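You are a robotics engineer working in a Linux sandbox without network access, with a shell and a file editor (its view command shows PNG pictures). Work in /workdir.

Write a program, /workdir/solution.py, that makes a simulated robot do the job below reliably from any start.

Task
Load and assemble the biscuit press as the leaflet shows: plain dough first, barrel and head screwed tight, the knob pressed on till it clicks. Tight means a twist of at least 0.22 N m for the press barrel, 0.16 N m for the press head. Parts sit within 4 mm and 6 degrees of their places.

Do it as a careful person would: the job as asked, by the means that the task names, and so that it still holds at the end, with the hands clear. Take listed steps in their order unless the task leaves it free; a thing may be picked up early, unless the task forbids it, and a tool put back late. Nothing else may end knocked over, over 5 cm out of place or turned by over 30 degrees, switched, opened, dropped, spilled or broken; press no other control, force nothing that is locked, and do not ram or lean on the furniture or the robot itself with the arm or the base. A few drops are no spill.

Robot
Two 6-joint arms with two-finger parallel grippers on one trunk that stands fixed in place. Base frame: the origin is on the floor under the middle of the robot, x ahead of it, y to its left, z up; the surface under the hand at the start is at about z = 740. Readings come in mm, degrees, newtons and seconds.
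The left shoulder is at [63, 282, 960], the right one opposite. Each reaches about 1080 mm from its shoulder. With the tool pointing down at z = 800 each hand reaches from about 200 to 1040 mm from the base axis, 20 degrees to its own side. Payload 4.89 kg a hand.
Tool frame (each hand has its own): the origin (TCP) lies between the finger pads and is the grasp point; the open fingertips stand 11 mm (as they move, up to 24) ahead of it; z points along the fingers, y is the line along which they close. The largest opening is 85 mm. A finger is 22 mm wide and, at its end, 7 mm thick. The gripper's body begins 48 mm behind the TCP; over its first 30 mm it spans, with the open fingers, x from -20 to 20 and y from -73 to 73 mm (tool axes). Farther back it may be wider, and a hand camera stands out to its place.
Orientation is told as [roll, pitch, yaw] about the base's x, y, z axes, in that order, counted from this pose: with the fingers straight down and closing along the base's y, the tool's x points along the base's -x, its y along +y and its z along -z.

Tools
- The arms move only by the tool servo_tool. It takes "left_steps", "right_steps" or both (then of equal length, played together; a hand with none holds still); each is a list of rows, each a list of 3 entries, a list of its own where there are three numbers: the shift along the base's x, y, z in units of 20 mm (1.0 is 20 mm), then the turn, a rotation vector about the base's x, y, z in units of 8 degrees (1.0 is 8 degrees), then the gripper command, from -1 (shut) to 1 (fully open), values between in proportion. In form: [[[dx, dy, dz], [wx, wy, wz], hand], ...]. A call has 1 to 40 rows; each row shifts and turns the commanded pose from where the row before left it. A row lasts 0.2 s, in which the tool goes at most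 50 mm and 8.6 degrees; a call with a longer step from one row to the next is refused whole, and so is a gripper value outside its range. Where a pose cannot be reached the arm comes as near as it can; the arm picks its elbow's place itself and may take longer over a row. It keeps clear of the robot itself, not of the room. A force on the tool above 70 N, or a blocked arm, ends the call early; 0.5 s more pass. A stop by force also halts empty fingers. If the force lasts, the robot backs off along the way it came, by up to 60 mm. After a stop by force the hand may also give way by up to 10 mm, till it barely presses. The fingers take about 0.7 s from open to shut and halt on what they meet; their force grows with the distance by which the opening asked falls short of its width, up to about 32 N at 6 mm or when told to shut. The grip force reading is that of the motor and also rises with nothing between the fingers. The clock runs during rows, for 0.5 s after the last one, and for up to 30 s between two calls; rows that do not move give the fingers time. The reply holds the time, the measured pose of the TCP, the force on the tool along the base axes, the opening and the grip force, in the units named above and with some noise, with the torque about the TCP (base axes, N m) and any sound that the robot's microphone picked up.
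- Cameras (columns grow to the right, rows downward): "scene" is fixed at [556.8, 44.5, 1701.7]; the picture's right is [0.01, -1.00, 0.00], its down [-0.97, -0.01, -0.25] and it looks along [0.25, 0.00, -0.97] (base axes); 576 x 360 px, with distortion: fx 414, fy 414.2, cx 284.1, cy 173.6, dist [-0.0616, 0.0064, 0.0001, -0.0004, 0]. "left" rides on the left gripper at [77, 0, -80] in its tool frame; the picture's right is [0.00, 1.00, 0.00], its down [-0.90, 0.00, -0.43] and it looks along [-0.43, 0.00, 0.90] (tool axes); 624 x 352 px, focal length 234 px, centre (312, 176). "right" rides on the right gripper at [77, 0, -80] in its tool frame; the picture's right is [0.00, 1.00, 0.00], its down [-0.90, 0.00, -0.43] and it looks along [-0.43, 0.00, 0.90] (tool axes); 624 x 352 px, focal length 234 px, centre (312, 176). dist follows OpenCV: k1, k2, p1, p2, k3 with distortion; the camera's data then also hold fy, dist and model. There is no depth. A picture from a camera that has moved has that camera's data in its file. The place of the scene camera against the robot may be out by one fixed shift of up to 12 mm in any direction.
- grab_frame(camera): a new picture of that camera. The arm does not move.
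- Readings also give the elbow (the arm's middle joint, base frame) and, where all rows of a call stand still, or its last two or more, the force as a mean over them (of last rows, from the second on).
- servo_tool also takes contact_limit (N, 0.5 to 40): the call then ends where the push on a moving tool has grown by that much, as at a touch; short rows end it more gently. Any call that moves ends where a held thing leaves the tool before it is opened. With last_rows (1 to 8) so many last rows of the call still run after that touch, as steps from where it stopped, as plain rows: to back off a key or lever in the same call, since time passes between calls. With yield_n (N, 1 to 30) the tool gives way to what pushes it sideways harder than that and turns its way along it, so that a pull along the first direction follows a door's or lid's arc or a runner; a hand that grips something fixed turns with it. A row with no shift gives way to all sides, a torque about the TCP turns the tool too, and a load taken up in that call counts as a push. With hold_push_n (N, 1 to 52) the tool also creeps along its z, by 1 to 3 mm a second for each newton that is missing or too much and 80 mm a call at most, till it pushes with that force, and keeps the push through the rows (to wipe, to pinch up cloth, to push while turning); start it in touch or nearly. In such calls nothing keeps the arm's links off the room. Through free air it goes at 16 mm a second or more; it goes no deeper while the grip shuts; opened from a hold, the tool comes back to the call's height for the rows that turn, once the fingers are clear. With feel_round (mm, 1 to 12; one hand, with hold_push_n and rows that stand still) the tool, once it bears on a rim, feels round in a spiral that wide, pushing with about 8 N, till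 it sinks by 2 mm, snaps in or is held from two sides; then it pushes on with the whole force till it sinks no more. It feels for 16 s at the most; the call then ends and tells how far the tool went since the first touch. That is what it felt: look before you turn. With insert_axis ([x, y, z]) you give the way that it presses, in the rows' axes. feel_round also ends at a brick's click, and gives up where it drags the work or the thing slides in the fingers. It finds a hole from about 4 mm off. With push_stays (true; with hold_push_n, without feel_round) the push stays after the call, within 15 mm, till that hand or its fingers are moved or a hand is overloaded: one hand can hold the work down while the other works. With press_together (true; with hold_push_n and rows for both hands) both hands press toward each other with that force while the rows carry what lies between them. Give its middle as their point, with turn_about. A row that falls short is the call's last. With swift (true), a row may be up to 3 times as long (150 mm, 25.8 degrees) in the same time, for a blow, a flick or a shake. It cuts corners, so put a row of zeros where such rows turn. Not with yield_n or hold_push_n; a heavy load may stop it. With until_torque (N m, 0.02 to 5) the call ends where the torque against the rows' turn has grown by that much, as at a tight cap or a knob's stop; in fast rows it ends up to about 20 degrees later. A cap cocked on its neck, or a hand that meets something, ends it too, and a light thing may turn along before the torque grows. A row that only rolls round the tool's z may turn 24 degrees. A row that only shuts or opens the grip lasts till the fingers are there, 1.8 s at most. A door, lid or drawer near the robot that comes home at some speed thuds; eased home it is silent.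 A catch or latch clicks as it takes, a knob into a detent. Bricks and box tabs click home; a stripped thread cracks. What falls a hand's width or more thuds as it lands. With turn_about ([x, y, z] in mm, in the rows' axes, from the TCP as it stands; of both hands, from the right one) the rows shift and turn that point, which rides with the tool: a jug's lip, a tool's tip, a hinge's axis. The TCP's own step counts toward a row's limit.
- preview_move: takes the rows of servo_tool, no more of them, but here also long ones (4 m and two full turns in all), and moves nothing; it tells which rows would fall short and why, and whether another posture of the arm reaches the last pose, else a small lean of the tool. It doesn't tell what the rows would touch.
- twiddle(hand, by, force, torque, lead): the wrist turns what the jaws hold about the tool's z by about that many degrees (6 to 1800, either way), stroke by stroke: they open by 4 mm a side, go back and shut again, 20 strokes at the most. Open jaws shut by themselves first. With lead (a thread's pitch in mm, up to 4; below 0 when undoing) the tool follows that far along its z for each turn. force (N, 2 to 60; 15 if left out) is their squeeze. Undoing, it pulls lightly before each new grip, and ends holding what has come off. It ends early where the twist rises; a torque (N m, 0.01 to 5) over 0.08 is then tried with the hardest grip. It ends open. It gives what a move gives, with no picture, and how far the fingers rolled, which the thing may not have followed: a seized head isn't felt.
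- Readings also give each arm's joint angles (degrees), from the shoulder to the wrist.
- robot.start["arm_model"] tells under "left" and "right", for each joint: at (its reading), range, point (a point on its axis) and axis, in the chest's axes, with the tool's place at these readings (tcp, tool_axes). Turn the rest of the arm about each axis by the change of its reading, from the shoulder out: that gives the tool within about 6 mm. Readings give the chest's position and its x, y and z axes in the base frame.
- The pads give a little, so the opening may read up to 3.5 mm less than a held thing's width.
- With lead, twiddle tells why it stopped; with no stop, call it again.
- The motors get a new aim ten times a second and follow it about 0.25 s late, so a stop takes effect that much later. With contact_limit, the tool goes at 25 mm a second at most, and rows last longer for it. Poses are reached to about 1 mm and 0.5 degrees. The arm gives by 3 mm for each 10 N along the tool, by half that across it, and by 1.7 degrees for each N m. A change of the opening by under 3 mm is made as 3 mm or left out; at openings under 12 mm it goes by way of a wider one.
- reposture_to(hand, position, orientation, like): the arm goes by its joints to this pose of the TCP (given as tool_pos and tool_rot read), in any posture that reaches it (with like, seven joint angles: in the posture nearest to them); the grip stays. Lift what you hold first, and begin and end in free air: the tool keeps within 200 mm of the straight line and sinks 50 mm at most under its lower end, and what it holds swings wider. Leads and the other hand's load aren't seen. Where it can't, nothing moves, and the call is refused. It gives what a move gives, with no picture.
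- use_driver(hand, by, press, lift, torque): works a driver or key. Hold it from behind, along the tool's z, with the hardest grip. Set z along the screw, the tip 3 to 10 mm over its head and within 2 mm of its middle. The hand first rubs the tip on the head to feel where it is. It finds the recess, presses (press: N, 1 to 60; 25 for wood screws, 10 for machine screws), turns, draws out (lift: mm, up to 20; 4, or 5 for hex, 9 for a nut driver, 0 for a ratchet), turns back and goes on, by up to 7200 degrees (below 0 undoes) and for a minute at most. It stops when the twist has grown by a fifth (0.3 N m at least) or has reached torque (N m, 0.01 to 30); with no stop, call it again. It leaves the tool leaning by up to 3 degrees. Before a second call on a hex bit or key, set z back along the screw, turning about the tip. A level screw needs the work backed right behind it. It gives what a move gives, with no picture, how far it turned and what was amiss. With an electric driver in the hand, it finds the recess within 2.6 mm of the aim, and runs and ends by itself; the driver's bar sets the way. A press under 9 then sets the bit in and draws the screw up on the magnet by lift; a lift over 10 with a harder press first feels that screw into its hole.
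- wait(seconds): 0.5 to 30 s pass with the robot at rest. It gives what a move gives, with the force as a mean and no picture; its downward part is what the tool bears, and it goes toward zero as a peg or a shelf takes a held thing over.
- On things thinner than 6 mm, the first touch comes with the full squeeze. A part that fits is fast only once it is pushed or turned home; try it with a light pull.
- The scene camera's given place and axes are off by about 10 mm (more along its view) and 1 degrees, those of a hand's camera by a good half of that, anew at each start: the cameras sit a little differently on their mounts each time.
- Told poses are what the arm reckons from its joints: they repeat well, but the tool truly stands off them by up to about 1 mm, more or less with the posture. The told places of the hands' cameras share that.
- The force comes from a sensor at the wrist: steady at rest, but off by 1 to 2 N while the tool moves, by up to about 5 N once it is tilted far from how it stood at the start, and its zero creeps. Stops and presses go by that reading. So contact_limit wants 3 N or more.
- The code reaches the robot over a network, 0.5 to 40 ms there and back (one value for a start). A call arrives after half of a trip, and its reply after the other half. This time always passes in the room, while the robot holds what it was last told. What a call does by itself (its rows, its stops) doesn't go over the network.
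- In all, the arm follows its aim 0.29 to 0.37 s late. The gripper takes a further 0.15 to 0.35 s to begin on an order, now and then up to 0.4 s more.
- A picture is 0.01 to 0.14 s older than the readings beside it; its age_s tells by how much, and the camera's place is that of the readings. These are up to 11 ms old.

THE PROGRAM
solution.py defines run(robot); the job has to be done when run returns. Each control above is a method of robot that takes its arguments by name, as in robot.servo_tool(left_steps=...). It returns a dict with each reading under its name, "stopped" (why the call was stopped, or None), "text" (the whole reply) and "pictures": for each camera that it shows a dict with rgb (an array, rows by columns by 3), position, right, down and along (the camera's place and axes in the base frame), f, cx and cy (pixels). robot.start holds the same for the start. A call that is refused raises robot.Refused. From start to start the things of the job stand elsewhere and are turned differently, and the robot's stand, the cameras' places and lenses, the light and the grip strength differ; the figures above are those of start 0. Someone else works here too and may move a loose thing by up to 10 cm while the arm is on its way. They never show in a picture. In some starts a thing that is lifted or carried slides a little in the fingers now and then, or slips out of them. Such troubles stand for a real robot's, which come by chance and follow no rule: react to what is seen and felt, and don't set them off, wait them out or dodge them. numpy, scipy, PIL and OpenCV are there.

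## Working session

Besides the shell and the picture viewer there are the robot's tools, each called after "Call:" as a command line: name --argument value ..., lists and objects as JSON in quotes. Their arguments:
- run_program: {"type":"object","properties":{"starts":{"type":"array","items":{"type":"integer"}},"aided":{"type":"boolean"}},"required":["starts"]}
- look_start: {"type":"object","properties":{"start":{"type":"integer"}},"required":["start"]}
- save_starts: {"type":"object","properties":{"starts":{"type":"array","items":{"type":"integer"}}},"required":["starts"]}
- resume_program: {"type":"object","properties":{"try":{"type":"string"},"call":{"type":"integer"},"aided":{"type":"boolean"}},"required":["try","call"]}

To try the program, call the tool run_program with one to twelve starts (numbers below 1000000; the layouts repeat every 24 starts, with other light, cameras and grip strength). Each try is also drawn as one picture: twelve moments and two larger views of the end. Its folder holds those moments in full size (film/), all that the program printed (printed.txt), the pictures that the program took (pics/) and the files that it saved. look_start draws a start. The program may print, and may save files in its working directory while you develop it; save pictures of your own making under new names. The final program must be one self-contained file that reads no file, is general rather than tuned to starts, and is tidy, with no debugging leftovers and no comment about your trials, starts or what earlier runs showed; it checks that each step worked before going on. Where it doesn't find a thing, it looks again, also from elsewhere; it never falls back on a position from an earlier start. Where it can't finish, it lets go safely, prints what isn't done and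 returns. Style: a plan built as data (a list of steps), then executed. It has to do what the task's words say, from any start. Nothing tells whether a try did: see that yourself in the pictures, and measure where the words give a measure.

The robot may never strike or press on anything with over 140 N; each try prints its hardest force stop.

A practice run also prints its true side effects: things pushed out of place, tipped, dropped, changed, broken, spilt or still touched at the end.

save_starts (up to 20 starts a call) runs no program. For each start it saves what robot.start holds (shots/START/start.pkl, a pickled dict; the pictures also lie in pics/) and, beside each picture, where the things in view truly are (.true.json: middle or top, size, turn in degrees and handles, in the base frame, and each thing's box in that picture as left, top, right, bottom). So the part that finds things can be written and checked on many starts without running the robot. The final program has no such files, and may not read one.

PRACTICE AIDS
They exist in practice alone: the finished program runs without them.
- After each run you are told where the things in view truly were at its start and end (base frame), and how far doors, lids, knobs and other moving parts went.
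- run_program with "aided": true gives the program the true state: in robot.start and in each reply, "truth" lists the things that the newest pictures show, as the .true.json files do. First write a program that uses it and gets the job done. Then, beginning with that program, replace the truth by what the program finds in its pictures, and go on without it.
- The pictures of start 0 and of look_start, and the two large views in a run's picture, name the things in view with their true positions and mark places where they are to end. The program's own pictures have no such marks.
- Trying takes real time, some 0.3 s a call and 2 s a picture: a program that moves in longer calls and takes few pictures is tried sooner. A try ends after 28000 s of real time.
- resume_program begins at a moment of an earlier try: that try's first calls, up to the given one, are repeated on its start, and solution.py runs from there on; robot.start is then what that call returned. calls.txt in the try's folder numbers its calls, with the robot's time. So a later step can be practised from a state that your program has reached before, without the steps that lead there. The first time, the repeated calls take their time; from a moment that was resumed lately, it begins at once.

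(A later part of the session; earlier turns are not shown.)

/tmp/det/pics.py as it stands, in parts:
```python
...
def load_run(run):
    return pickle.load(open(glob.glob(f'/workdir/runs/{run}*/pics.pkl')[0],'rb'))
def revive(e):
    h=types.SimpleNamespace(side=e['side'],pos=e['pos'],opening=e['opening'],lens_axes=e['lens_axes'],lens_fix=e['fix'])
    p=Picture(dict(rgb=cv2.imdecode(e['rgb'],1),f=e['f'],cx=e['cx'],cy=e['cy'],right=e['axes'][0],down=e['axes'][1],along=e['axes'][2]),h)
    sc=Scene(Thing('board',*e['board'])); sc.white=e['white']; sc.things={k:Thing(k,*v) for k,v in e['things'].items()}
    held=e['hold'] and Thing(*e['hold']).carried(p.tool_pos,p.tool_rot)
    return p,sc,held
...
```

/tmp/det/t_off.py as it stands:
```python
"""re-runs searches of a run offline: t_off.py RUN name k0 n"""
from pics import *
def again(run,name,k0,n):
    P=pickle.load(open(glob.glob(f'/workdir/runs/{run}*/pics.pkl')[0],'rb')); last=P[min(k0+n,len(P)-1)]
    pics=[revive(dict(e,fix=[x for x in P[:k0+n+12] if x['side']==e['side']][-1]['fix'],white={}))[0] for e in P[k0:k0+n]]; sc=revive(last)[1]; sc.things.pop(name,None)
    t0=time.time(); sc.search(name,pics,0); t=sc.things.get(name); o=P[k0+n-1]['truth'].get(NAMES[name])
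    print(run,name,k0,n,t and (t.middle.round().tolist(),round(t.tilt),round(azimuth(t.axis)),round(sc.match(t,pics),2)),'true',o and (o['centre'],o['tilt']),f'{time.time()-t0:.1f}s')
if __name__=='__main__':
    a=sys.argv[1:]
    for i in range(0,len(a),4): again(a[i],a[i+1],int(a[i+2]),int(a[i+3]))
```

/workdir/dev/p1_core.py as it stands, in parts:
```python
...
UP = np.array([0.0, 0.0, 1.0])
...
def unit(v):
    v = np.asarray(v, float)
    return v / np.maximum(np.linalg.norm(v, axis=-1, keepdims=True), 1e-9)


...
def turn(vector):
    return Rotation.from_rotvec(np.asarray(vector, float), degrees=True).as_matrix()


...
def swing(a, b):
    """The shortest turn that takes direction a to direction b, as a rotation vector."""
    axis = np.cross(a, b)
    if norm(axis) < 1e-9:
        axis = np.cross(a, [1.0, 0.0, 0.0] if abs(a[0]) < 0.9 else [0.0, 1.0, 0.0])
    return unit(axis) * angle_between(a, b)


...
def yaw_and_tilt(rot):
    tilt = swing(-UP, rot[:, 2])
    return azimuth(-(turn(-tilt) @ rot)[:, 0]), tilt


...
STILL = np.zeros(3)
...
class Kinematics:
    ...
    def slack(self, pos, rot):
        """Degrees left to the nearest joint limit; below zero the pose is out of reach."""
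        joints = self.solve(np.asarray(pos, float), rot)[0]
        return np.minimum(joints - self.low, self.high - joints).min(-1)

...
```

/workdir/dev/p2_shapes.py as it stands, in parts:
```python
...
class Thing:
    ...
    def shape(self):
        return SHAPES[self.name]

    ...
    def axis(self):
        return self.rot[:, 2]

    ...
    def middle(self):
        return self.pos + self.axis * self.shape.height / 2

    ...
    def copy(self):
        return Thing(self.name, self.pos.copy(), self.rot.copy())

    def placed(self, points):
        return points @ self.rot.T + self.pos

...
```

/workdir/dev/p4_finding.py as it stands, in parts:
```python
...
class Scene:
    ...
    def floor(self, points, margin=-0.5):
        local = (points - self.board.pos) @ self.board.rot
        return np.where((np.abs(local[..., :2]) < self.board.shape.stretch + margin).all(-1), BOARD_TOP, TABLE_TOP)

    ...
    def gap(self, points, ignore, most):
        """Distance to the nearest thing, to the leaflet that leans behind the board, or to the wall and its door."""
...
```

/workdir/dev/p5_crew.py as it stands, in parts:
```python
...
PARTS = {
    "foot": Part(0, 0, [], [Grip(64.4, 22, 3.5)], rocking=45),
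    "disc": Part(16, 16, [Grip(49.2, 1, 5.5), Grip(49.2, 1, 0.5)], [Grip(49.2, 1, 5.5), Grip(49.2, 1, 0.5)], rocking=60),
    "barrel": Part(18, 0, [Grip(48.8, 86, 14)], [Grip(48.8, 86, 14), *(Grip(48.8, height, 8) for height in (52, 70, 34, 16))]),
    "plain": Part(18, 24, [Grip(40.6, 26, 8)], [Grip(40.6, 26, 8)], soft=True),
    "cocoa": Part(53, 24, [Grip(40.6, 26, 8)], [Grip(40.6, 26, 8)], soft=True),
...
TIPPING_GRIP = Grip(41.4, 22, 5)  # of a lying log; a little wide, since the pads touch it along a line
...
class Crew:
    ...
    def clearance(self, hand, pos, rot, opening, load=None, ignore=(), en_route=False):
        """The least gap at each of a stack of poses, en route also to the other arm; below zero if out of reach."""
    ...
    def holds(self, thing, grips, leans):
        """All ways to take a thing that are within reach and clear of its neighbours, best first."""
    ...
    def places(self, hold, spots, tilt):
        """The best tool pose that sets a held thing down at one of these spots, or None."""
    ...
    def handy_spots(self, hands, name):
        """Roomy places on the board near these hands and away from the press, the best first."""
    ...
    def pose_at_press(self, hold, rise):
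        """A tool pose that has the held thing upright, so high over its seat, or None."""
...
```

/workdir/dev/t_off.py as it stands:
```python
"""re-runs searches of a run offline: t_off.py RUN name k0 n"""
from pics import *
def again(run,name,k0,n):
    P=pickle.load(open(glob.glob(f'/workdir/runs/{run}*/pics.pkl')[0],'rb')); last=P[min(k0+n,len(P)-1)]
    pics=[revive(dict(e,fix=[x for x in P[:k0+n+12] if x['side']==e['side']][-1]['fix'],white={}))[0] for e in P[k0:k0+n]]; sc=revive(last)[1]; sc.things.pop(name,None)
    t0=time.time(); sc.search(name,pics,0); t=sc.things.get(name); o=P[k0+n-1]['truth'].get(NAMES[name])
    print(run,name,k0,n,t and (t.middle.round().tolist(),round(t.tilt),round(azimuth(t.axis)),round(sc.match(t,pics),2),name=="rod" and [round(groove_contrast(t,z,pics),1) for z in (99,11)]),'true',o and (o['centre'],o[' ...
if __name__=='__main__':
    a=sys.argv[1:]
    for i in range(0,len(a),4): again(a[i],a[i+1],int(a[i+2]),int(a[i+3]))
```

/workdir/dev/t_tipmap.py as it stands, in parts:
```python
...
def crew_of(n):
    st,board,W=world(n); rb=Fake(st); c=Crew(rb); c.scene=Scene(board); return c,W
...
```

```bash
cd /workdir; cat dev/p3_vision.py; cat dev/pics.py
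```

```text
# -------------------------------------------------------------------------------------- seeing

class Picture:
    """One picture of a hand's camera, which follows later corrections of that camera's place."""

    def __init__(self, data, hand):
        self.hand, self.rgb = hand, data["rgb"]
        self.focal, self.centre = data["f"], np.array([data["cx"], data["cy"]]) - 0.5
        self.told_axes = np.array([data["right"], data["down"], data["along"]], float)
        self.tool_pos, self.tool_rot = hand.pos.copy(), self.told_axes.T @ hand.lens_axes
        self.told_eye = self.tool_pos + self.tool_rot @ LENS_PLACE
        red, green, blue = np.moveaxis(cv2.GaussianBlur(self.rgb.astype(np.float32), (0, 0), 0.6), -1, 0)
        self.tones = np.dstack([(red + green + blue) / 3, red - green, 0.7 * (blue - green)])
        self.open = np.ones(self.rgb.shape[:2], np.uint8)  # not covered by the hand's own fingers
        for low, high in hand_blocks(hand.opening)[:8]:
            corners = np.array([[x, y, z] for x in (low[0], high[0]) for y in (low[1], high[1])
                                for z in (max(low[2], -62), high[2])])
            hull = cv2.convexHull(self.project(corners @ self.tool_rot.T + self.tool_pos).astype(np.int32))
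            cv2.fillConvexPoly(self.open, hull, 0)
        self.open = cv2.erode(self.open, np.ones((5, 5), np.uint8), borderValue=0)
        self.odds, self.soft_grain = {}, None

    @property
    def eye(self):
        return self.told_eye + self.hand.lens_fix[:3] @ self.told_axes

    @property
    def axes(self):
        return self.told_axes @ turn(self.hand.lens_fix[3:] @ self.told_axes).T

    def project(self, points):
        local = (points - self.eye) @ self.axes.T
        return self.centre + self.focal * local[..., :2] / np.maximum(local[..., 2:], 1.0)

    def silhouette(self, thing, grow=0):
        mask = np.zeros(self.open.shape, np.uint8)
        rings = np.round(8 * self.project(thing.placed(thing.shape.rings))).astype(np.int32)
        for band in np.concatenate([rings, np.roll(rings, 1, 0)], 1):
            cv2.fillConvexPoly(mask, cv2.convexHull(band), 1, shift=3)
        brush = np.ones((2 * abs(grow) + 1,) * 2, np.uint8)
        return (cv2.dilate if grow > 0 else cv2.erode)(mask, brush) > 0

    def on_plane(self, pixels, z):
        ray = np.concatenate([(pixels - self.centre) / self.focal, np.ones(pixels.shape[:-1] + (1,))], -1) @ self.axes
        return self.eye + ray * (z - self.eye[2]) / np.minimum(ray[..., 2:], -0.05)

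    @staticmethod
    def sample(image, pixels):
        flat = pixels.reshape(len(pixels), -1, 2).astype(np.float32)
        return cv2.remap(image, flat, None, cv2.INTER_LINEAR).reshape(pixels.shape[:-1] + image.shape[2:])

    def edges(self, thing, others, reach):
        """Finds the thing's visible edges in the picture, at most reach pixels from where they are due."""
        shape, eye, axes = thing.shape, self.eye, self.axes
        facing = (shape.sides * ((eye - thing.pos) @ thing.rot - shape.points)[:, None]).sum(-1) > 0
        shown = (facing[:, 0] != facing[:, 1]) | (facing[:, 0] & shape.crease)
        points, spans = thing.placed(shape.points[shown]), shape.spans[shown] @ thing.rot.T
        keep = self.sample(self.open, self.project(points)) > 0
        for other in [thing] + [o for o in others if o.name != thing.name]:
            keep[keep] = ~other.hides(points[keep], eye, -0.6 if other is thing else 0.5)
        if keep.sum() < 6:
            return None
        points, spans = points[keep], spans[keep]
        pixels, local = self.project(points), (points - eye) @ axes.T
        slope = (axes[:2] - (local[:, :2] / local[:, 2:])[..., None] * axes[2]) * (self.focal / local[:, 2, None, None])
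        run = (slope @ spans[..., None])[..., 0]
        along = unit(run)
        across = along[:, ::-1] * [1, -1]
        steps = np.arange(-reach - 1, reach + 1.01, 0.5)
        grid = (pixels[:, None, None] + steps[:, None, None] * across[:, None, None]
                + np.array([-1.0, 0.0, 1.0])[:, None] * along[:, None, None])
        tones = self.sample(self.tones, grid)
        change = norm((tones[:, 2:] - tones[:, :-2]).mean(2))
        skew = norm(tones[:, 2:-2, 2] - tones[:, 2:-2, 0]) / 2
        middle = change[:, 1:-1]
        clear = np.maximum(middle ** 2 - 2.5 * skew ** 2, 0) / (middle ** 2 + 5.0 ** 2)
        clear *= (middle >= change[:, :-2]) & (middle >= change[:, 2:])
        best, rows = (np.sqrt(middle * clear) * np.exp(-0.9 * (steps[2:-2] / reach) ** 2)).argmax(1), np.arange(len(points))
        before, top, after = (change[rows, best + k] for k in range(3))
        offset = steps[best + 2] + np.clip(0.25 * (after - before) / np.maximum(2 * top - before - after, 1e-3), -0.5, 0.5)
        strength = clear[rows, best]
        return Edges(points, (across[:, None] @ slope)[:, 0], across, offset, norm(run), strength)

    @staticmethod
    def grain(tones):
        """The direction of the edge at each pixel, as a doubled angle so that both its senses count alike."""
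        dx, dy = cv2.Sobel(tones, -1, 1, 0), cv2.Sobel(tones, -1, 0, 1)
        return np.dstack([(dx ** 2 - dy ** 2).sum(-1), (2 * dx * dy).sum(-1)]) / ((dx ** 2 + dy ** 2).sum(-1) + 40.0 ** 2)[..., None]

    def sweep(self, thing, moves):
        """For each of many small moves of a thing, the length of its edges that the picture bears out."""
        edges = self.edges(thing, [], 1)
        if edges is None:
            return np.zeros(len(moves))
        if self.soft_grain is None:
            self.soft_grain = cv2.GaussianBlur(self.grain(self.tones), (0, 0), 1.2) * self.open[..., None]
        x, y = edges.across[::3].T
        due = np.c_[x * x - y * y, 2 * x * y] * edges.length[::3, None] / (edges.length[::3].sum() + 10)
        return (self.sample(self.soft_grain, self.project(edges.points[::3] + moves[:, None])) * due).sum((1, 2))


@dataclass
class Edges:
    points: np.ndarray  # on the thing
    pull: np.ndarray  # pixels across the edge for each millimetre that a point moves
    across: np.ndarray  # the direction across the edge in the picture
    offset: np.ndarray  # pixels from where the edge is due to where it was found
    length: np.ndarray
    strength: np.ndarray

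    def jacobian(self, pivot):
        return np.hstack([self.pull, np.radians(np.cross(self.points - pivot, self.pull))])

    @property
    def support(self):
        """How many pixels of edge are where they are due."""
        return (self.length * self.strength * np.exp(-0.5 * (self.offset / 0.8) ** 2)).sum()


def adjust(things, pictures, others, rule, reaches=(5, 3, 2, 1.5), hands=()):
    """Fits the things' poses, and the given hands' cameras, to the edges in the pictures.

    rule(thing) gives what else is known of a pose: rows and right-hand sides, in standard deviations.
    """
    slots = {id(item): slice(6 * k, 6 * k + 6) for k, item in enumerate([*things, *hands])}
    size = 6 * len(slots)

    def spread(rows, item):
        wide = np.zeros((len(rows), size))
        wide[:, slots[id(item)]] = rows
        return wide

    lenses = {hand: hand.lens_fix for hand in hands}
    for reach in reaches:
        rows, offsets, weights = [np.zeros((0, size))], [[]], [[]]
        for picture in pictures:
            for thing in things:
                edges = picture.edges(thing, others, reach)
                if edges is None:
                    continue
                rows.append(spread(edges.jacobian(thing.middle), thing))
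                if picture.hand in hands:
                    frame = np.kron(np.eye(2), picture.told_axes.T)
                    rows[-1] -= spread(edges.jacobian(picture.eye) @ frame, picture.hand)
                offsets.append(edges.offset)
                weights.append(edges.strength * np.minimum(edges.length, 5) / 2)
        rows, offsets, weights = np.vstack(rows), np.concatenate(offsets), np.concatenate(weights)
        known = [(spread(a, thing), b) for thing in things for a, b in [rule(thing)]]
        known += [(spread(hand.lens_trust, hand), hand.lens_trust @ (lenses[hand] - hand.lens_fix)) for hand in hands]
        a, b = np.vstack([a for a, _ in known]), np.concatenate([b for _, b in known])
        step = np.zeros(size)
        for scale in np.geomspace(reach, max(0.35, reach / 5), 5):
            weighted = rows.T * weights / (1 + ((offsets - rows @ step) / scale) ** 2) ** 2
            doubt = np.linalg.inv(weighted @ rows + a.T @ a + 0.01 * np.eye(size))
            step = doubt @ (weighted @ offsets + a.T @ b)
        for thing in things:
            thing.nudge(*step[slots[id(thing)]].reshape(2, 3))
        for hand in hands:
            hand.lens_fix = hand.lens_fix + step[slots[id(hand)]]
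    for hand in hands:  # neighbouring edge points err alike, so trust the result less than it claims
        hand.lens_trust = np.linalg.cholesky(np.linalg.inv(doubt[slots[id(hand)], slots[id(hand)]])).T / 3


def standing_at(z):
    """The rule for a thing that stands upright at a known height."""
    return lambda thing: (np.eye(6)[2:5] * 30, 30 * np.r_[z - thing.pos[2], swing(thing.axis, UP)[:2]])


def only_shifted(thing):
    """The rule for a thing that can only have moved sideways."""
    return np.eye(6)[2:] * 30, np.zeros(4)
"""pics.py RUN k[:name] ... -> v.png with the believed edges drawn (name: crop around that thing)"""
from lib import *
import pickle
def load_run(run):
    return pickle.load(open(glob.glob(f'/workdir/runs/{run}*/pics.pkl')[0],'rb'))
def revive(e):
    h=types.SimpleNamespace(side=e['side'],pos=e['pos'],opening=e['opening'],lens_axes=e['lens_axes'],lens_fix=e['fix'])
    p=Picture(dict(rgb=cv2.imdecode(e['rgb'],1),f=e['f'],cx=e['cx'],cy=e['cy'],right=e['axes'][0],down=e['axes'][1],along=e['axes'][2]),h)
    sc=Scene(Thing('board',*e['board'])); sc.white=e['white']; sc.things={k:Thing(k,*v) for k,v in e['things'].items()}
    held=e['hold'] and Thing(*e['hold']).carried(p.tool_pos,p.tool_rot)
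    return p,sc,held
if __name__=='__main__':
    ims=[]; args=sys.argv[1:]
    for a in args:
        if '_' in a: P=load_run(a); continue
        k,*n=a.split(':'); p,sc,held=revive(P[int(k)]); T=sc.others()+([held] if held else [])
        if n:
            t=[t for t in T if t.name==n[0]][0]; im=crop(p,draw(p,T,T,2),t,int(n[1]) if len(n)>1 else 78,2); im=cv2.resize(im,(312,312))
        else: im=cv2.resize(draw(p,T,T,2),(624,352),interpolation=cv2.INTER_AREA)
        im=np.ascontiguousarray(im); cv2.putText(im,k,(4,14),0,0.5,(255,255,0)); ims.append(im)
    sheet(ims,4 if n else 2)
```

```bash
cd /workdir/dev; python t_rod.py 094_start252 152 2 2>&1 | head -20
```

```text
094_start252 {'name': 'press rod', 'centre': [806.0, 170.0, 757.0], 'size': [10.0, 10.0, 110.0], 'yaw': -57.0, 'tilt': 90, 'foot_top_z': [750.0, 764.0]}
true fit 0.52 [806. 168. 757.] 31 outline 0.34 odds 1.66 [np.float64(0.41), np.float64(0.57)]
   by_colour [806. 168. 757.] 90 30 0.53 outline 0.34 odds 1.67
   by_colour [798. 163. 757.] 90 -150 0.44 outline 0.29 odds 1.63
   by_colour [806. 170. 757.] 90 -147 0.52 outline 0.34 odds 1.62
   by_colour [802. 165. 757.] 90 31 0.45 outline 0.3 odds 1.59
   by_colour [764. 169. 807.] 0 137 0.09 outline 0.07 odds 0.76
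   by_outline [803. 168. 757.] 90 29 0.41 outline 0.27 odds 1.59
   by_outline [807. 170. 757.] 90 -152 0.4 outline 0.27 odds 1.56
   by_outline [810. 171. 757.] 90 31 0.48 outline 0.32 odds 1.63
   by_outline [803. 168. 757.] 90 -151 0.41 outline 0.27 odds 1.6
   by_outline [912. 229. 787.] 90 -92 0.32 outline 0.36 odds -0.35
   by_outline [912. 224. 787.] 90 88 0.31 outline 0.35 odds -0.33
   by_outline [811. 172. 757.] 90 42 0.3 outline 0.21 odds 1.33
   by_outline [812. 172. 757.] 90 -138 0.3 outline 0.21 odds 1.33
```

View /workdir/v.png

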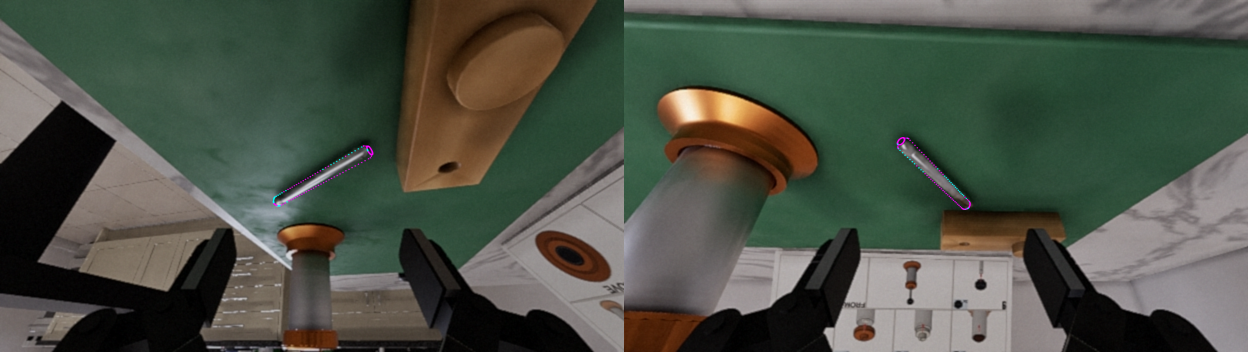

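```bash
cd /workdir/dev; python t_rod.py 094_start252 142 10 2>&1 | head -20;  python t_off.py 094_start252 rod 142 10 094_start252 rod 152 2; grep -n "search rod" ../runs/094_start252/log.txt | head
```

```text
094_start252 {'name': 'press rod', 'centre': [806.0, 170.0, 757.0], 'size': [10.0, 10.0, 110.0], 'yaw': -57.0, 'tilt': 90, 'foot_top_z': [750.0, 764.0]}
true fit 0.64 [806. 168. 757.] 34 outline 0.41 odds 1.41 [np.float64(0.61), np.float64(0.57), np.float64(0.54), np.float64(0.67), np.float64(0.3), np.float64(0.48), np.float64(0.0), np.float64(0.66), np.float64(0.73), np.float64(0.11)]
   by_colour [805. 171. 756.] 90 31 0.59 outline 0.37 odds 1.54
   by_colour [685.  55. 754.] 90 89 0.45 outline 0.35 odds 0.79
   by_colour [685.  57. 753.] 90 -89 0.36 outline 0.28 odds 0.8
   by_colour [684.  46. 755.] 90 91 0.37 outline 0.29 odds 0.78
   by_colour [687. 180. 745.] 90 88 0.41 outline 0.31 odds 0.84
   by_outline [805. 172. 757.] 90 28 0.52 outline 0.35 odds 1.25
   by_outline [805. 173. 757.] 90 -152 0.52 outline 0.36 odds 1.17
   by_outline [803. 173. 757.] 90 -141 0.4 outline 0.29 odds 0.96
   by_outline [803. 173. 757.] 90 39 0.4 outline 0.3 odds 0.94
   by_outline [688. 183. 745.] 90 -92 0.36 outline 0.28 odds 0.84
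   by_outline [688. 183. 745.] 90 88 0.37 outline 0.28 odds 0.83
   by_outline [916. 228. 787.] 90 88 0.21 outline 0.27 odds -0.6
   by_outline [916. 228. 787.] 90 -92 0.21 outline 0.27 odds -0.6
094_start252 rod 142 10 ([806.0, 168.0, 757.0], 90, -146, np.float64(0.64), [np.float32(31.5), np.float32(6.0)]) true ([806.0, 170.0, 757.0], 90) 14.0s
094_start252 rod 152 2 ([806.0, 168.0, 757.0], 90, -150, np.float64(0.52), [np.float32(19.2), np.float32(4.4)]) true ([806.0, 170.0, 757.0], 90) 3.9s
2:[43 t56] search rod [0] 10 MISSING 20.0s
180:[1093 t1545] search rod [138] 2 [898.0, 197.0, 813.0] err [0.4, -0.2, -0.0] tilt 0.4/0 m=0.73 0.5s
189:[1156 t1628] search rod [142] 10 MISSING 12.4s
190:[1165 t1673] search rod [152] 2 MISSING 4.5s
192:[1205 t1731] search rod [154] 10 MISSING 14.2s
193:[1214 t1776] search rod [164] 2 MISSING 4.2s
196:[1260 t1839] search rod [166] 10 MISSING 12.7s
197:[1269 t1884] search rod [176] 2 MISSING 4.1s
199:[1309 t1943] search rod [178] 10 MISSING 14.7s
200:[1318 t1989] search rod [188] 2 MISSING 4.9s
```

```bash
cd /workdir/dev; cat t_tipdbg.py; cat x_t4.py; grep -n "SNUGNESS" p1_core.py | head -2; python pics.py 094_start259 67 68 70 71; sed -n 1,60p p2_shapes.py | grep -n "plain\|cocoa" ; grep -n '"plain"\|"rod"' p2_shapes.py
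```

```text
from t_tipmap import *
c,W=crew_of(121); sc=c.scene
for x,y,a in ((0,120,0),(70,120,0),(70,120,90),(70,-40,45)):
    t=Thing('plain',STILL.copy(),turn(a*UP)@turn([0,90,0])); t.nudge(sc.board.placed(np.array([x,y,32.]))-t.middle); sc.things={'plain':t}
    print('==',t.middle.round(),a)
    for flip in (0,1):
        log=t.copy()
        if flip: log.flip()
        spin=swing(log.axis,UP); rim=log.pos-20*np.cross(unit(spin),log.axis); turns=turn(np.linspace(STILL,spin,13))
        for h in c.holds(log,[TIPPING_GRIP],np.arange(-75,76,15)):
            pos,rot=rim+turns@(h.pos-rim),turns@h.rot
            print(' flip',flip,h.hand.side[0],h.lean,'yaw',round(yaw_and_tilt(h.rot)[0]),'slack',h.hand.kin.slack(pos,rot).round().astype(int),'gap',c.clearance(h.hand,pos,rot,41,ignore=['plain']).round().astype(int))
def lay_down(c,name,rng):
    t=c.inspect(name); hs=[h for h in c.holds(t,[Grip(40.6,26,4)],[-30,30,-45,45]) if h.hand.side=='right']; rng.shuffle(hs)
    for hold in hs:
        d=unit(hold.rot[:,2]*[1,1,0]); rim=t.pos+19.5*d; turns=turn(np.linspace(STILL,swing(UP,d),13))
        pos,rot=rim+turns@(hold.pos-rim),turns@hold.rot; body=rim+(t.placed(t.shape.hull)-rim)@turns.transpose(0,2,1)
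        if c.scene.gap(body,[name],20).min()>6 and (c.scene.floor(body,-5)==t.pos[2].round()).all() and c.clearance(hold.hand,pos,rot,hold.opening,ignore=[name]).min()>4 and c.approach(hold.hand,hold.pos,hold.rot,hold.opening):
            c.grasp(hold)
            h=hold.hand
            for p,r in zip(pos+h.pos-pos[0],rot): h.go(p,r)
            c.put_off(h); return
def _run(robot):
    c=Crew(robot); c.survey(); rng=np.random.default_rng(int(robot.start['pictures']['left']['rgb'].sum())); out=[]
    for name in ('cocoa','plain','plain','cocoa','plain'):
        try:
            if c.inspect(name).tilt<45: lay_down(c,name,rng)
            t=c.inspect(name); a=D['T'][NAMES[name]]; spots=c.scene.spots(name); room=np.min(list(c.scene.room(name,spots).values()),0)
            spots=spots[(room>35)&(np.abs(norm(spots-t.pos)-170)<40)&(spots[:,0]<830)&(np.abs(spots[:,1]-c.scene.board.pos[1])<230)]; rng.shuffle(spots)
            r=t.tilt>45 and c.move(t,spots[:10]); b=c.scene.things[name].middle; t=c.inspect(name); o=D['T'][NAMES[name]]
            out.append((name,a['tilt'],r,o['tilt'],round(norm((b-o['centre'])[:2]))))
        except Trouble as e:
            out.append(str(e)); free_hands(c); c.survey()
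    print(out)
    for h in c.hands: c.park(h)
87:SNUGNESS = (4.85, 4.85, 4.0, 3.1, 2.3)  # how much narrower than a log of dough the jaws are set, try by try
251:        for snug in SNUGNESS:
83:    "plain": Shape("yellow", DOUGH),
88:    "rod": Shape("steel", [(0, 0), (3, 0), (5, 3), (5, 107.5), (3.5, 110), (0, 110)]),
```

View /workdir/v.png

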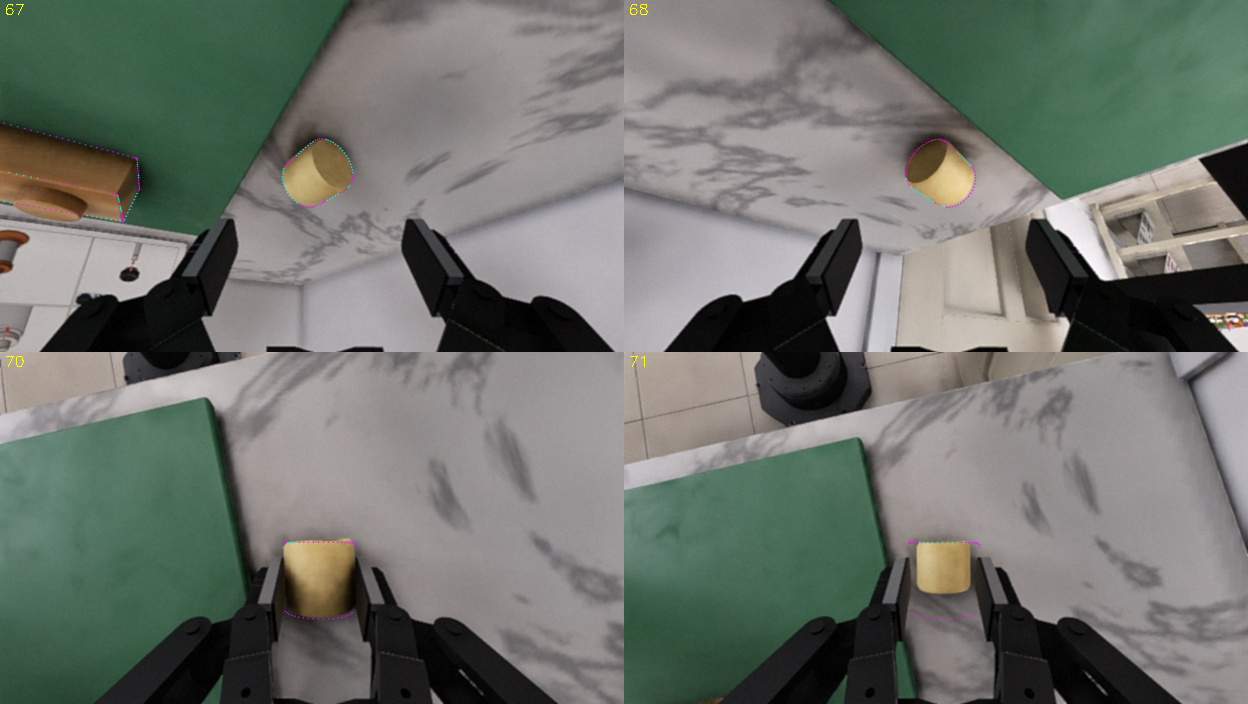

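```bash
cd /workdir/dev; cat t_tipmap.py; cat lib.py | head -30; sed -n '/def holds/,/def approach/p' p5_crew.py | sed -n 8,22p
```

```text
from dry import *
def crew_of(n):
    st,board,W=world(n); rb=Fake(st); c=Crew(rb); c.scene=Scene(board); return c,W
def row(args):
    n,x=args; c,W=crew_of(n); out=''
    for y in range(280,-281,-80):
        s=''
        for a in (0,45,90,135):
            t=Thing('plain',STILL.copy(),turn(a*UP)@turn([0,90,0])); t.nudge(c.scene.board.placed(np.array([x,y,32.]))-t.middle); c.scene.things={'plain':t}
            s+='#' if next(c.tippings(t),None) else '.'
        out+=s+' '
    return f'{x:5d} {c.scene.board.pos[0]+x:.0f} {out}'
if __name__=='__main__':
    for n in map(int,sys.argv[1:]):
        c,W=crew_of(n); print(n,c.scene.board.pos.round(),W['plain'].middle.round(),round(azimuth(W['plain'].axis)),round(W['plain'].tilt), (W['plain'].middle-c.scene.board.pos).round(),W['cocoa'].middle.round(),round(azimuth(W['cocoa'].axis)),round(W['cocoa'].tilt))
        for r in Pool(2).map(row,[(n,x) for x in (140,110,70,0,-70,-135)]): print(r)
import glob,time,sys,types
for f in sorted(glob.glob('/workdir/dev/p[0-9]_*.py')): exec(compile(open(f).read(),f,'exec'))
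from data import load,sheet
NAMES={'foot':'biscuit press foot','disc':'star disc','plain':'plain dough log','cocoa':'cocoa dough log','piston':'press piston','rod':'press rod','barrel':'press barrel','head':'press head','knob':'press knob','holder':'beech holder','board':'green prep board'}
def setup(s):
    d=load(s); robot=types.SimpleNamespace(start=d['start'])
    hands={k:Hand(robot,k) for k in('left','right')}
    return d,hands
def pic_of(e,hands):
    h=hands[e['side']]; h.opening=e['opening']; h.pos=e['pos']; p=Picture(e['pic'],h); p.tag=e['tag']; return p
def true_things(T):
    out={}
    for k,n in NAMES.items():
        o=T.get(n)
        if not o: continue
        c=np.array(o['centre']); R=np.eye(3)
        if k=='holder': R=turn(o['yaw']*UP)
        if k=='board': R=turn((o['yaw']+90)*UP)
        if o['tilt']>3:
            if k!='barrel': continue
            R=turn(o['yaw']*UP)@turn([90,0,0]); t=Thing(k,c-R[:,2]*50,R)
        else: t=Thing(k,at_height(c,o['foot_top_z'][0]),R)
        out[k]=t
    return out
def draw(p,things,others=(),sc=2,im=None):
    im=cv2.resize(p.rgb,None,fx=sc,fy=sc,interpolation=cv2.INTER_CUBIC)
    for t in things:
        e=p.edges(t,others,1.5)
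        if e is None: continue
        for uv,o,s in zip((p.project(e.points)+0.5)*sc-0.5,e.offset,e.strength):
            usable &= np.abs(lean) >= 15  # square fingertips would land on it, slanting ones slide past
        rot, slant, lean, found = rot[usable], slant[usable], lean[usable], []
        for hand, (rank, grip) in product(self.hands, enumerate(grips)):
            pos = thing.pos + grip.height * thing.axis + (grip.depth - tip_length(grip.width)) * rot[:, :, 2]
            best = self.clearance(hand, pos, rot, grip.width, ignore=[thing.name]) > 1
            for play in (8.0, 4.0):
                opening, trying = min(grip.width + 2 * play, FULL_OPENING), np.flatnonzero(best)
                above = pos[trying] + np.array([0, 0.2, 0.45, 0.7, 1])[:, None, None] * HOVER * UP
                gap = np.min([self.clearance(hand, p, rot[trying], opening, ignore=[thing.name]) for p in above], 0)
                own = thing.distance(hand_points(round(opening)) @ rot[trying].transpose(0, 2, 1) + above[..., None, :]).min((0, 2), initial=9)
                for k, room in zip(trying[(gap > 1.5) & (own > 1)], gap[(gap > 1.5) & (own > 1)]):
                    best[k] &= room < 4
                    repeats = sum(norm(old.pos - pos[k]) < 25 and norm(turn_vector(old.rot @ rot[k].T)) < 25 for old in self.tried)
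                    cost = (max(slant[k], abs(lean[k])) + 4 * max(0, 9 - room) + 2 * (8 - play) + 2 * rank + 10 * repeats
                            + 0.02 * norm(hand.pos - pos[k]) + 0.02 * norm(turn_vector(rot[k] @ FINGERS_DOWN)))
```

```bash
cd /workdir/dev; cat > /tmp/tip259.py <<'E'
from t_tipmap import *
from pics import revive,load_run
import pickle
c,W=crew_of(259); P=load_run('094_start259'); p,sc,_=revive(P[69]); c.scene=sc; t=sc.things['plain']; print(t.middle.round(),t.axis.round(2),sc.board.pos.round(),[h.kin.base.round() for h in c.hands])
for flip in (0,1):
    log=t.copy()
    if flip: log.flip()
    spin=swing(log.axis,UP); rim=log.pos-20*np.cross(unit(spin),log.axis); turns=turn(np.linspace(STILL,spin,13))
    body = rim + (log.placed(log.shape.hull) - rim) @ turns.transpose(0, 2, 1)
    print('floors',sc.floor(body[-1].mean(0), margin=-8), sc.floor(body[-1], margin=-2).max(),sc.floor(rim),sc.gap(body[3:], [log.name], 9).min())
    for h in c.holds(log,[TIPPING_GRIP],np.arange(-75,76,15)):
        pos,rot=rim+turns@(h.pos-rim),turns@h.rot
        print(' flip',flip,h.hand.side[0],h.lean,'yaw',round(yaw_and_tilt(h.rot)[0]),'slack',h.hand.kin.slack(pos,rot).round().astype(int),'gap',c.clearance(h.hand,pos,rot,41,ignore=['plain']).round().astype(int))
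E
PYTHONPATH=. python /tmp/tip259.py; python t_tipmap.py 259
```

```text
259 [855.  -5. 740.] [782. 191. 770.] 0 0 [-73. 196.  30.] [971. 110. 770.] 0 0
  140 995 .... .... .... .... .... .... .... .... 
  110 965 .... .... .... .... .... .... .... .... 
   70 925 .... .... .... .... .... .... .... ..#. 
    0 855 .##. .##. .##. .... ...# ..## .### .### 
  -70 785 ##.. ###. #### #### #### #### #### #### 
 -135 720 #... ###. #### #### #### #### #### ###. Traceback (most recent call last):
  File "/tmp/tip259.py", line 1, in <module>
    from t_tipmap import *
  File "/workdir/dev/t_tipmap.py", line 1, in <module>
    from dry import *
  File "/workdir/dev/dry.py", line 2, in <module>
    from lib import *
  File "/workdir/dev/lib.py", line 2, in <module>
    for f in sorted(glob.glob('/workdir/dev/p[0-9]_*.py')): exec(compile(open(f).read(),f,'exec'))
                                                            ~~~~^^^^^^^^^^^^^^^^^^^^^^^^^^^^^^^^^^
  File "/workdir/dev/p1_core.py", line 14, in <module>
    import cv2
ModuleNotFoundError: No module named 'cv2'
```

```bash
cd /workdir/dev; PYTHONPATH=.:$PYTHONPATH python /tmp/tip259.py; sed -n '/^class Kinematics/,/^class Hand/p' p1_core.py | head -75
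```

```text
[811. 335. 760.] [ 0.97 -0.23 -0.  ] [854.  -5. 740.] [array([ 60., 420., 960.]), array([  60., -420.,  960.])]
floors 740.0 740.0 740.0 9.0
 flip 0 l 60.0 yaw -13 slack [10 28 28 27 26 25 24 23 22 21 19 18 17] gap [ 30  30  30  18  -2 -21 -36 -41 -33 -33 -29 -30 -98]
 flip 0 l -60.0 yaw 167 slack [ 4  5  6  7  8  9 10 10 10 10  9  7  5] gap [ 30  30  30  18  -2 -21 -36 -41 -33 -33 -29 -30 -58]
 flip 0 l 75.0 yaw -13 slack [28 27 26 25 24 23 22 21 20 19 17 16 16] gap [  30   21    1  -17  -32  -38  -32  -33  -30  -29  -80 -206 -373]
 flip 0 l -75.0 yaw 167 slack [ 6  7  8  9 10 10 10  9  8  7  5  2 -1] gap [  30   21    1  -17  -32  -38  -32  -33  -30  -29  -40 -206  -99]
floors 740.0 740.0 740.0 9.0
class Kinematics:
    """Closed-form joint angles of one arm in its elbow-up posture; the left is the mirrored right."""

    def __init__(self, start, side):
        model = start["arm_model"][side]
        point, axis = np.array(model["point"]), np.array(model["axis"])
        self.mirror = np.array([1.0, -1.0 if side == "left" else 1.0, 1.0])
        self.base = point[0] + start["chest position"]
        self.upper = norm(np.cross(point[3] - point[1], axis[1]))
        self.fore = norm(np.cross(point[4] - point[3], axis[1]))
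        self.offset = abs((point[6] - point[0]) @ axis[1])
        self.wrist = abs((point[6] - point[4]) @ axis[5])
        self.tool = abs((model["tcp"] - point[5]) @ axis[6])
        limits = np.array(model["range"])[[0, 1, 3, 4, 5, 6]]
        self.low, self.high = limits[:, 0] + 4, limits[:, 1] - 4
        self.low[[0, 2, 4]] = -30, 16, 12  # neither swung outward, stretched, nor wrist in line

    def solve(self, pos, rot):
        """Joint angles and points along the forearm and wrist, for any stack of poses."""
        rot = rot * self.mirror * self.mirror[:, None]
        x, z = rot[..., 0], rot[..., 2]
        centre = (pos - self.base) * self.mirror - self.tool * z
        reach = np.maximum(norm(centre[..., :2]), self.offset)
        pan = np.arctan2(centre[..., 1], centre[..., 0]) - np.arcsin(self.offset / reach)
        out = np.stack([np.cos(pan), np.sin(pan), 0 * pan], -1)
        inward = np.cross(UP, out)
        link = unit(np.cross(z, inward))
        wrist = centre - self.wrist * link - self.offset * inward
        bend = np.arccos(np.clip(((wrist ** 2).sum(-1) - self.upper ** 2 - self.fore ** 2)
                                 / (2 * self.upper * self.fore), -1, 1))
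        lift = (np.arctan2((wrist * out).sum(-1), wrist[..., 2])
                - np.arctan2(self.fore * np.sin(bend), self.upper + self.fore * np.cos(bend)))
        slope = np.arctan2(-link[..., 2], (link * out).sum(-1))
        roll = np.arctan2(-(x * np.cross(z, link)).sum(-1), -(x * link).sum(-1))
        flex = np.arccos(np.clip((z * inward).sum(-1), -1, 1))
        joints = np.degrees(np.stack([pan, lift, bend, lift + bend - slope, flex, roll], -1))
        elbow = self.upper * (np.sin(lift)[..., None] * out + np.cos(lift)[..., None] * UP)
        knee = wrist + self.offset * inward
        links = np.stack([(elbow + 3 * wrist) / 4, wrist - 35 * inward, wrist + 50 * inward,
                          knee - 38 * link, knee + 40 * link, centre - 35 * z, centre + 60 * z], -2)
        return joints, links * self.mirror + self.base

    def slack(self, pos, rot):
        """Degrees left to the nearest joint limit; below zero the pose is out of reach."""
        joints = self.solve(np.asarray(pos, float), rot)[0]
        return np.minimum(joints - self.low, self.high - joints).min(-1)

    def slack_over(self, spots, z):
        """The same with the fingers down, at a height over each of these spots."""
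        return self.slack(spots[:, None] * [1, 1, 0] + z * UP, upright(np.array([-90, 0, 90]))).max(1)


class Hand:
```

```bash
cd /workdir/runs; for d in 0[4-9]*_start*; do if [ -f $d/log.txt ] && ! grep -q "## DROP" $d/log.txt && grep -q "== end press the knob\|== end .* False" $d/log.txt; then s=$(grep "!! TROUBLE" $d/log.txt | sed 's/.*Trouble: //' | cut -c1-34 | uniq -c | awk '{$1=$1};1' | head -4 | tr '\n' ';'); [ -n "$s" ] && echo "$d $(grep -c '== end.*False' $d/log.txt) $s"; fi; done | tail -50; ls | wc -l
```

```text
047_start12 1 1 the head is not between the finger;2 the foot is not between the finger;1 the disc is not between the finger;4 the disc is no longer where it was;
047_start16 1 1 the jaws do not come to rest;1 the cocoa is not between the finge;1 the cocoa is no longer where it wa;1 the cocoa is not between the finge;
047_start19 1 5 the piston is not in sight;
047_start20 1 5 the foot is not in sight;
047_start22 1 1 the piston stands -3 mm off its pl;4 the piston is not in sight;
047_start4 0 1 this end of the barrel meets no th;1 the knob is not between the finger;
047_start5 0 1 the disc does not lie flat;1 this end of the barrel meets no th;1 the barrel is not between the fing;2 the plain is not between the finge;
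047_start6 0 1 this end of the barrel meets no th;2 the right hand met something on it;
047_start8 1 5 the left hand met something on its;
057_start0 0 1 the head is not between the finger;
057_start102 0 1 this end of the barrel meets no th;
057_start104 1 1 the barrel sits askew in the finge;1 the barrel is not between the fing;6 the barrel is not in sight;
057_start12 1 1 the plain is not between the finge;1 the plain is no longer where it wa;6 the plain is not between the finge;
057_start15 0 1 the foot is no longer where it was;1 this end of the barrel meets no th;1 the cocoa is not between the finge;
057_start16 1 1 there is no free place for the coc;7 the cocoa is not in the press;
057_start20 1 1 the barrel sits askew in the finge;2 the barrel is not between the fing;1 the barrel has not run down its th;1 the barrel is not between the fing;
057_start22 0 1 the foot is not between the finger;
063_start104 0 1 the foot is not between the finger;1 the head is not between the finger;
063_start11 0 1 the barrel takes no thread;1 the rod is not between the fingers;
063_start14 0 3 the plain is not between the finge;
063_start16 0 3 the cocoa is not between the finge;
063_start17 0 1 the barrel takes no thread;1 the plain is not between the finge;1 the cocoa is not between the finge;
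063_start18 0 1 the cocoa is not between the finge;
063_start2 0 1 the foot is not between the finger;1 the fingers do not slide over the;
063_start20 0 1 the barrel takes no thread;1 the knob is not between the finger;
063_start23 1 8 there is no way to take the barrel;
064_start14 1 8 the fingers do not slide over the;
067_start23 0 1 the barrel takes no thread;
068_start120 0 3 the barrel is not between the fing;
068_start123 0 1 the barrel is not between the fing;1 the head is not between the finger;
068_start124 0 1 the barrel takes no thread;
068_start125 0 1 the barrel takes no thread;1 the barrel is not between the fing;1 the steadying hand has not got the;
068_start126 0 1 the barrel takes no thread;
068_start131 0 1 the barrel takes no thread;
072_start134 1 8 the disc is not between the finger;
075_start156 1 1 the head is not between the finger;7 the left hand met something on its;
075_start159 0 1 the barrel takes no thread;
075_start160 0 1 the cocoa is not between the finge;
075_start161 0 1 the barrel takes no thread;1 the head is not between the finger;1 the press is no longer where it wa;
075_start162 0 1 the steadying hand has not got the;
075_start163 0 1 the foot is not between the finger;
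075_start164 0 1 the barrel takes no thread;
075_start167 0 1 the barrel takes no thread;2 the head is not between the finger;
077_start160 1 3 the cocoa is not between the finge;5 the cocoa is not in the press;
233
```

```bash
cd /workdir; awk '/DROP rod/{f=1} f' runs/094_start257/log.txt | grep -v "contact_limit\|hold_push\| {} " | cut -c1-170 | head -70
```

```text
[1339 t2034] ## DROP rod [825.91, 121.49, 930.6] 0
[1343 t2039] !! TROUBLE <run_path>.Trouble: the rod is not between the fingers
[1347 t2045] survey
[1353 t2051]   truth moved press rod [863.0, 107.0, 849.0] [825.0, 183.0, 757.0] 90
[1391 t2105] search rod [201] 10 MISSING 13.1s
[1391 t2105] search rod [201] 10 MISSING 13.6s
[1421 t2192] search rod [216] 2 [825.0, 184.0, 757.0] err [0.0, 0.9, -0.4] tilt 89.6/90 m=0.82 5.5s
[1421 t2192] shove rod
[1430 t2219]   truth moved press rod [825.0, 183.0, 757.0] [824.0, 158.0, 757.0] 90
[1433 t2224] search rod [218] 2 [823.0, 152.0, 756.0] err [-0.6, -6.1, -1.0] tilt 90.9/90 m=0.68 5.2s
[1433 t2224] shove rod
[1446 t2256]   truth moved press rod [824.0, 158.0, 757.0] [824.0, 101.0, 757.0] 90
[1450 t2263] search rod [220] 2 MISSING 4.9s
[1450 t2263] survey
[1491 t2326] search rod [222] 10 MISSING 14.9s
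[1491 t2326] search rod [222] 10 MISSING 14.4s
[1521 t2414] search rod [237] 2 [824.0, 101.0, 757.0] err [0.4, 0.3, 0.0] tilt 90.1/90 m=0.66 4.4s
[1521 t2414] shove rod
[1533 t2445] search rod [239] 2 [823.0, 103.0, 756.0] err [-0.1, -0.1, -0.5] tilt 89.5/90 m=0.76 4.2s
[1533 t2445] shove rod
[1545 t2480] search rod [241] 2 [822.0, 103.0, 757.0] err [0.4, 0.4, -0.3] tilt 89.8/90 m=0.82 4.2s
[1545 t2480] shove rod
[1557 t2514] search rod [243] 2 [822.0, 104.0, 756.0] err [0.7, 0.6, -0.6] tilt 89.5/90 m=0.84 4.4s
[1557 t2514] shove rod
[1562 t2535] !! TROUBLE <run_path>.Trouble: the rod does not stay upright
[1566 t2540] survey
[1610 t2602] search rod [245] 10 MISSING 13.6s
[1610 t2602] search rod [245] 10 MISSING 13.3s
[1639 t2689] search rod [260] 2 [820.0, 104.0, 757.0] err [0.1, -0.0, -0.2] tilt 89.8/90 m=0.65 4.2s
[1639 t2689] shove rod
[1651 t2721] search rod [262] 2 [820.0, 104.0, 756.0] err [0.2, 0.3, -0.6] tilt 89.5/90 m=0.76 4.3s
[1651 t2721] shove rod
[1663 t2756] search rod [264] 2 [820.0, 105.0, 757.0] err [0.7, 0.9, -0.5] tilt 89.6/90 m=0.73 4.6s
[1663 t2756] shove rod
[1676 t2791] search rod [266] 2 [817.0, 105.0, 756.0] err [-0.2, 0.1, -0.5] tilt 90.5/90 m=0.64 4.7s
[1676 t2791] shove rod
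[1690 t2828] search rod [268] 2 [816.0, 105.0, 757.0] err [-0.3, 0.3, -0.5] tilt 90.4/90 m=0.78 4.4s
[1690 t2828] shove rod
[1703 t2863] search rod [270] 2 [814.0, 106.0, 757.0] err [0.3, 0.9, -0.4] tilt 90.4/90 m=0.71 4.6s
[1703 t2863] shove rod
[1709 t2884] !! TROUBLE <run_path>.Trouble: the rod does not stay upright
[1713 t2890] survey
[1757 t2951] search rod [272] 10 MISSING 13.7s
[1768 t2999] search rod [282] 2 [814.0, 106.0, 757.0] err [0.9, 0.6, -0.5] tilt 89.6/90 m=0.76 4.2s
[1768 t2999] shove rod
[1781 t3034] search rod [284] 2 [814.0, 106.0, 756.0] err [0.5, 0.6, -0.5] tilt 89.6/90 m=0.65 4.8s
[1781 t3034] shove rod
[1794 t3070] search rod [286] 2 [814.0, 106.0, 757.0] err [0.6, 0.7, -0.4] tilt 89.7/90 m=0.65 4.0s
[1794 t3070] shove rod
[1807 t3105] search rod [288] 2 [813.0, 106.0, 757.0] err [-0.1, 0.8, -0.3] tilt 90.3/90 m=0.69 3.9s
[1807 t3105] shove rod
[1820 t3139] search rod [290] 2 [813.0, 106.0, 757.0] err [-0.2, 1.4, -0.3] tilt 90.3/90 m=0.72 4.2s
[1820 t3139] shove rod
[1833 t3174] search rod [292] 2 [813.0, 106.0, 757.0] err [-0.5, 1.0, -0.3] tilt 89.8/90 m=0.64 4.5s
[1833 t3174] shove rod
[1839 t3195] !! TROUBLE <run_path>.Trouble: the rod does not stay upright
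[1843 t3200] survey
[1886 t3263] search rod [294] 10 MISSING 12.8s
[1896 t3310] search rod [304] 2 [812.0, 106.0, 757.0] err [0.3, -0.1, -0.4] tilt 89.7/90 m=0.72 4.3s
[1896 t3310] shove rod
[1906 t3342]   truth moved press rod [812.0, 106.0, 757.0] [805.0, 110.0, 757.0] 90
[1909 t3348] search rod [306] 2 [805.0, 110.0, 757.0] err [0.2, -0.1, -0.3] tilt 89.8/90 m=0.79 3.9s
[1911 t3356] pick rod left [812.06, 139.82, 777.8] yaw 77 slant 2 lean 88.0 open 18.0 cost 128.31
[1925 t3370]   load rod pic 309 seen-exp [0.0, 0.0, 0.0] [0.0, 0.0, -0.0] true-exp [-0.01, -0.12, 0.01] 90 col 0.95 sq 29.4
[1925 t3370] picked w 9.7 in hand [84.74, 0.0, 23.44] [-1.0, -0.0, -0.03]
[1926 t3374] !! TROUBLE <run_path>.Trouble: the rod is not between the fingers
[1930 t3379] survey
[1936 t3386]   truth moved press rod [805.0, 110.0, 800.0] [809.0, 167.0, 757.0] 90
[1972 t3440] search rod [310] 10 MISSING 13.0s
[1983 t3486] search rod [320] 2 [809.0, 168.0, 757.0] err [0.5, 1.0, -0.4] tilt 89.6/90 m=0.80 4.5s
```

```bash
cd /workdir/dev; python pics.py 094_start257 216 218 237 239; cat > /tmp/h257.py <<'E'
from t_tipmap import *
from pics import revive,load_run
c,W=crew_of(257); P=load_run('094_start257')
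for k in (218,220,239):
    p,sc,_=revive(P[k]); c.scene=sc; c.fitted=P[k]['fitted']; c.site=P[k]['site']; t=sc.things['rod']; print(k,t.middle.round(),t.axis.round(2),{n:x.middle.round().tolist() for n,x in sc.things.items() if n in('foot','holder','knob')})
    part=PARTS['rod']
    hs=c.holds(t,part.fitting,np.arange(-88,89,8)); print(' fitting',[(h.hand.side[0],h.lean,bool(c.pose_at_press(h,10))) for h in hs[:12]])
    hs=c.holds(t,part.moving,np.arange(-135,136,15)); print(' moving',[(h.hand.side[0],h.lean,bool(c.places(h,c.handy_spots({h.hand},'rod'),90))) for h in hs[:8]])
E
PYTHONPATH=.:$PYTHONPATH python /tmp/h257.py
```

```text
218 [825. 156. 757.] [-0.03  1.    0.01] {'foot': [719.0, 5.0, 766.0], 'holder': [867.0, 147.0, 767.0], 'knob': [857.0, -279.0, 765.0]}
 fitting []
 moving []
220 [823. 102. 756.] [-0.01 -1.   -0.02] {'foot': [719.0, 5.0, 766.0], 'holder': [867.0, 147.0, 767.0], 'knob': [857.0, -279.0, 765.0]}
 fitting []
 moving []
239 [816. 128. 757.] [-0.  1. -0.] {'foot': [719.0, 5.0, 766.0], 'holder': [867.0, 147.0, 767.0], 'knob': [857.0, -279.0, 764.0]}
 fitting []
 moving []
```

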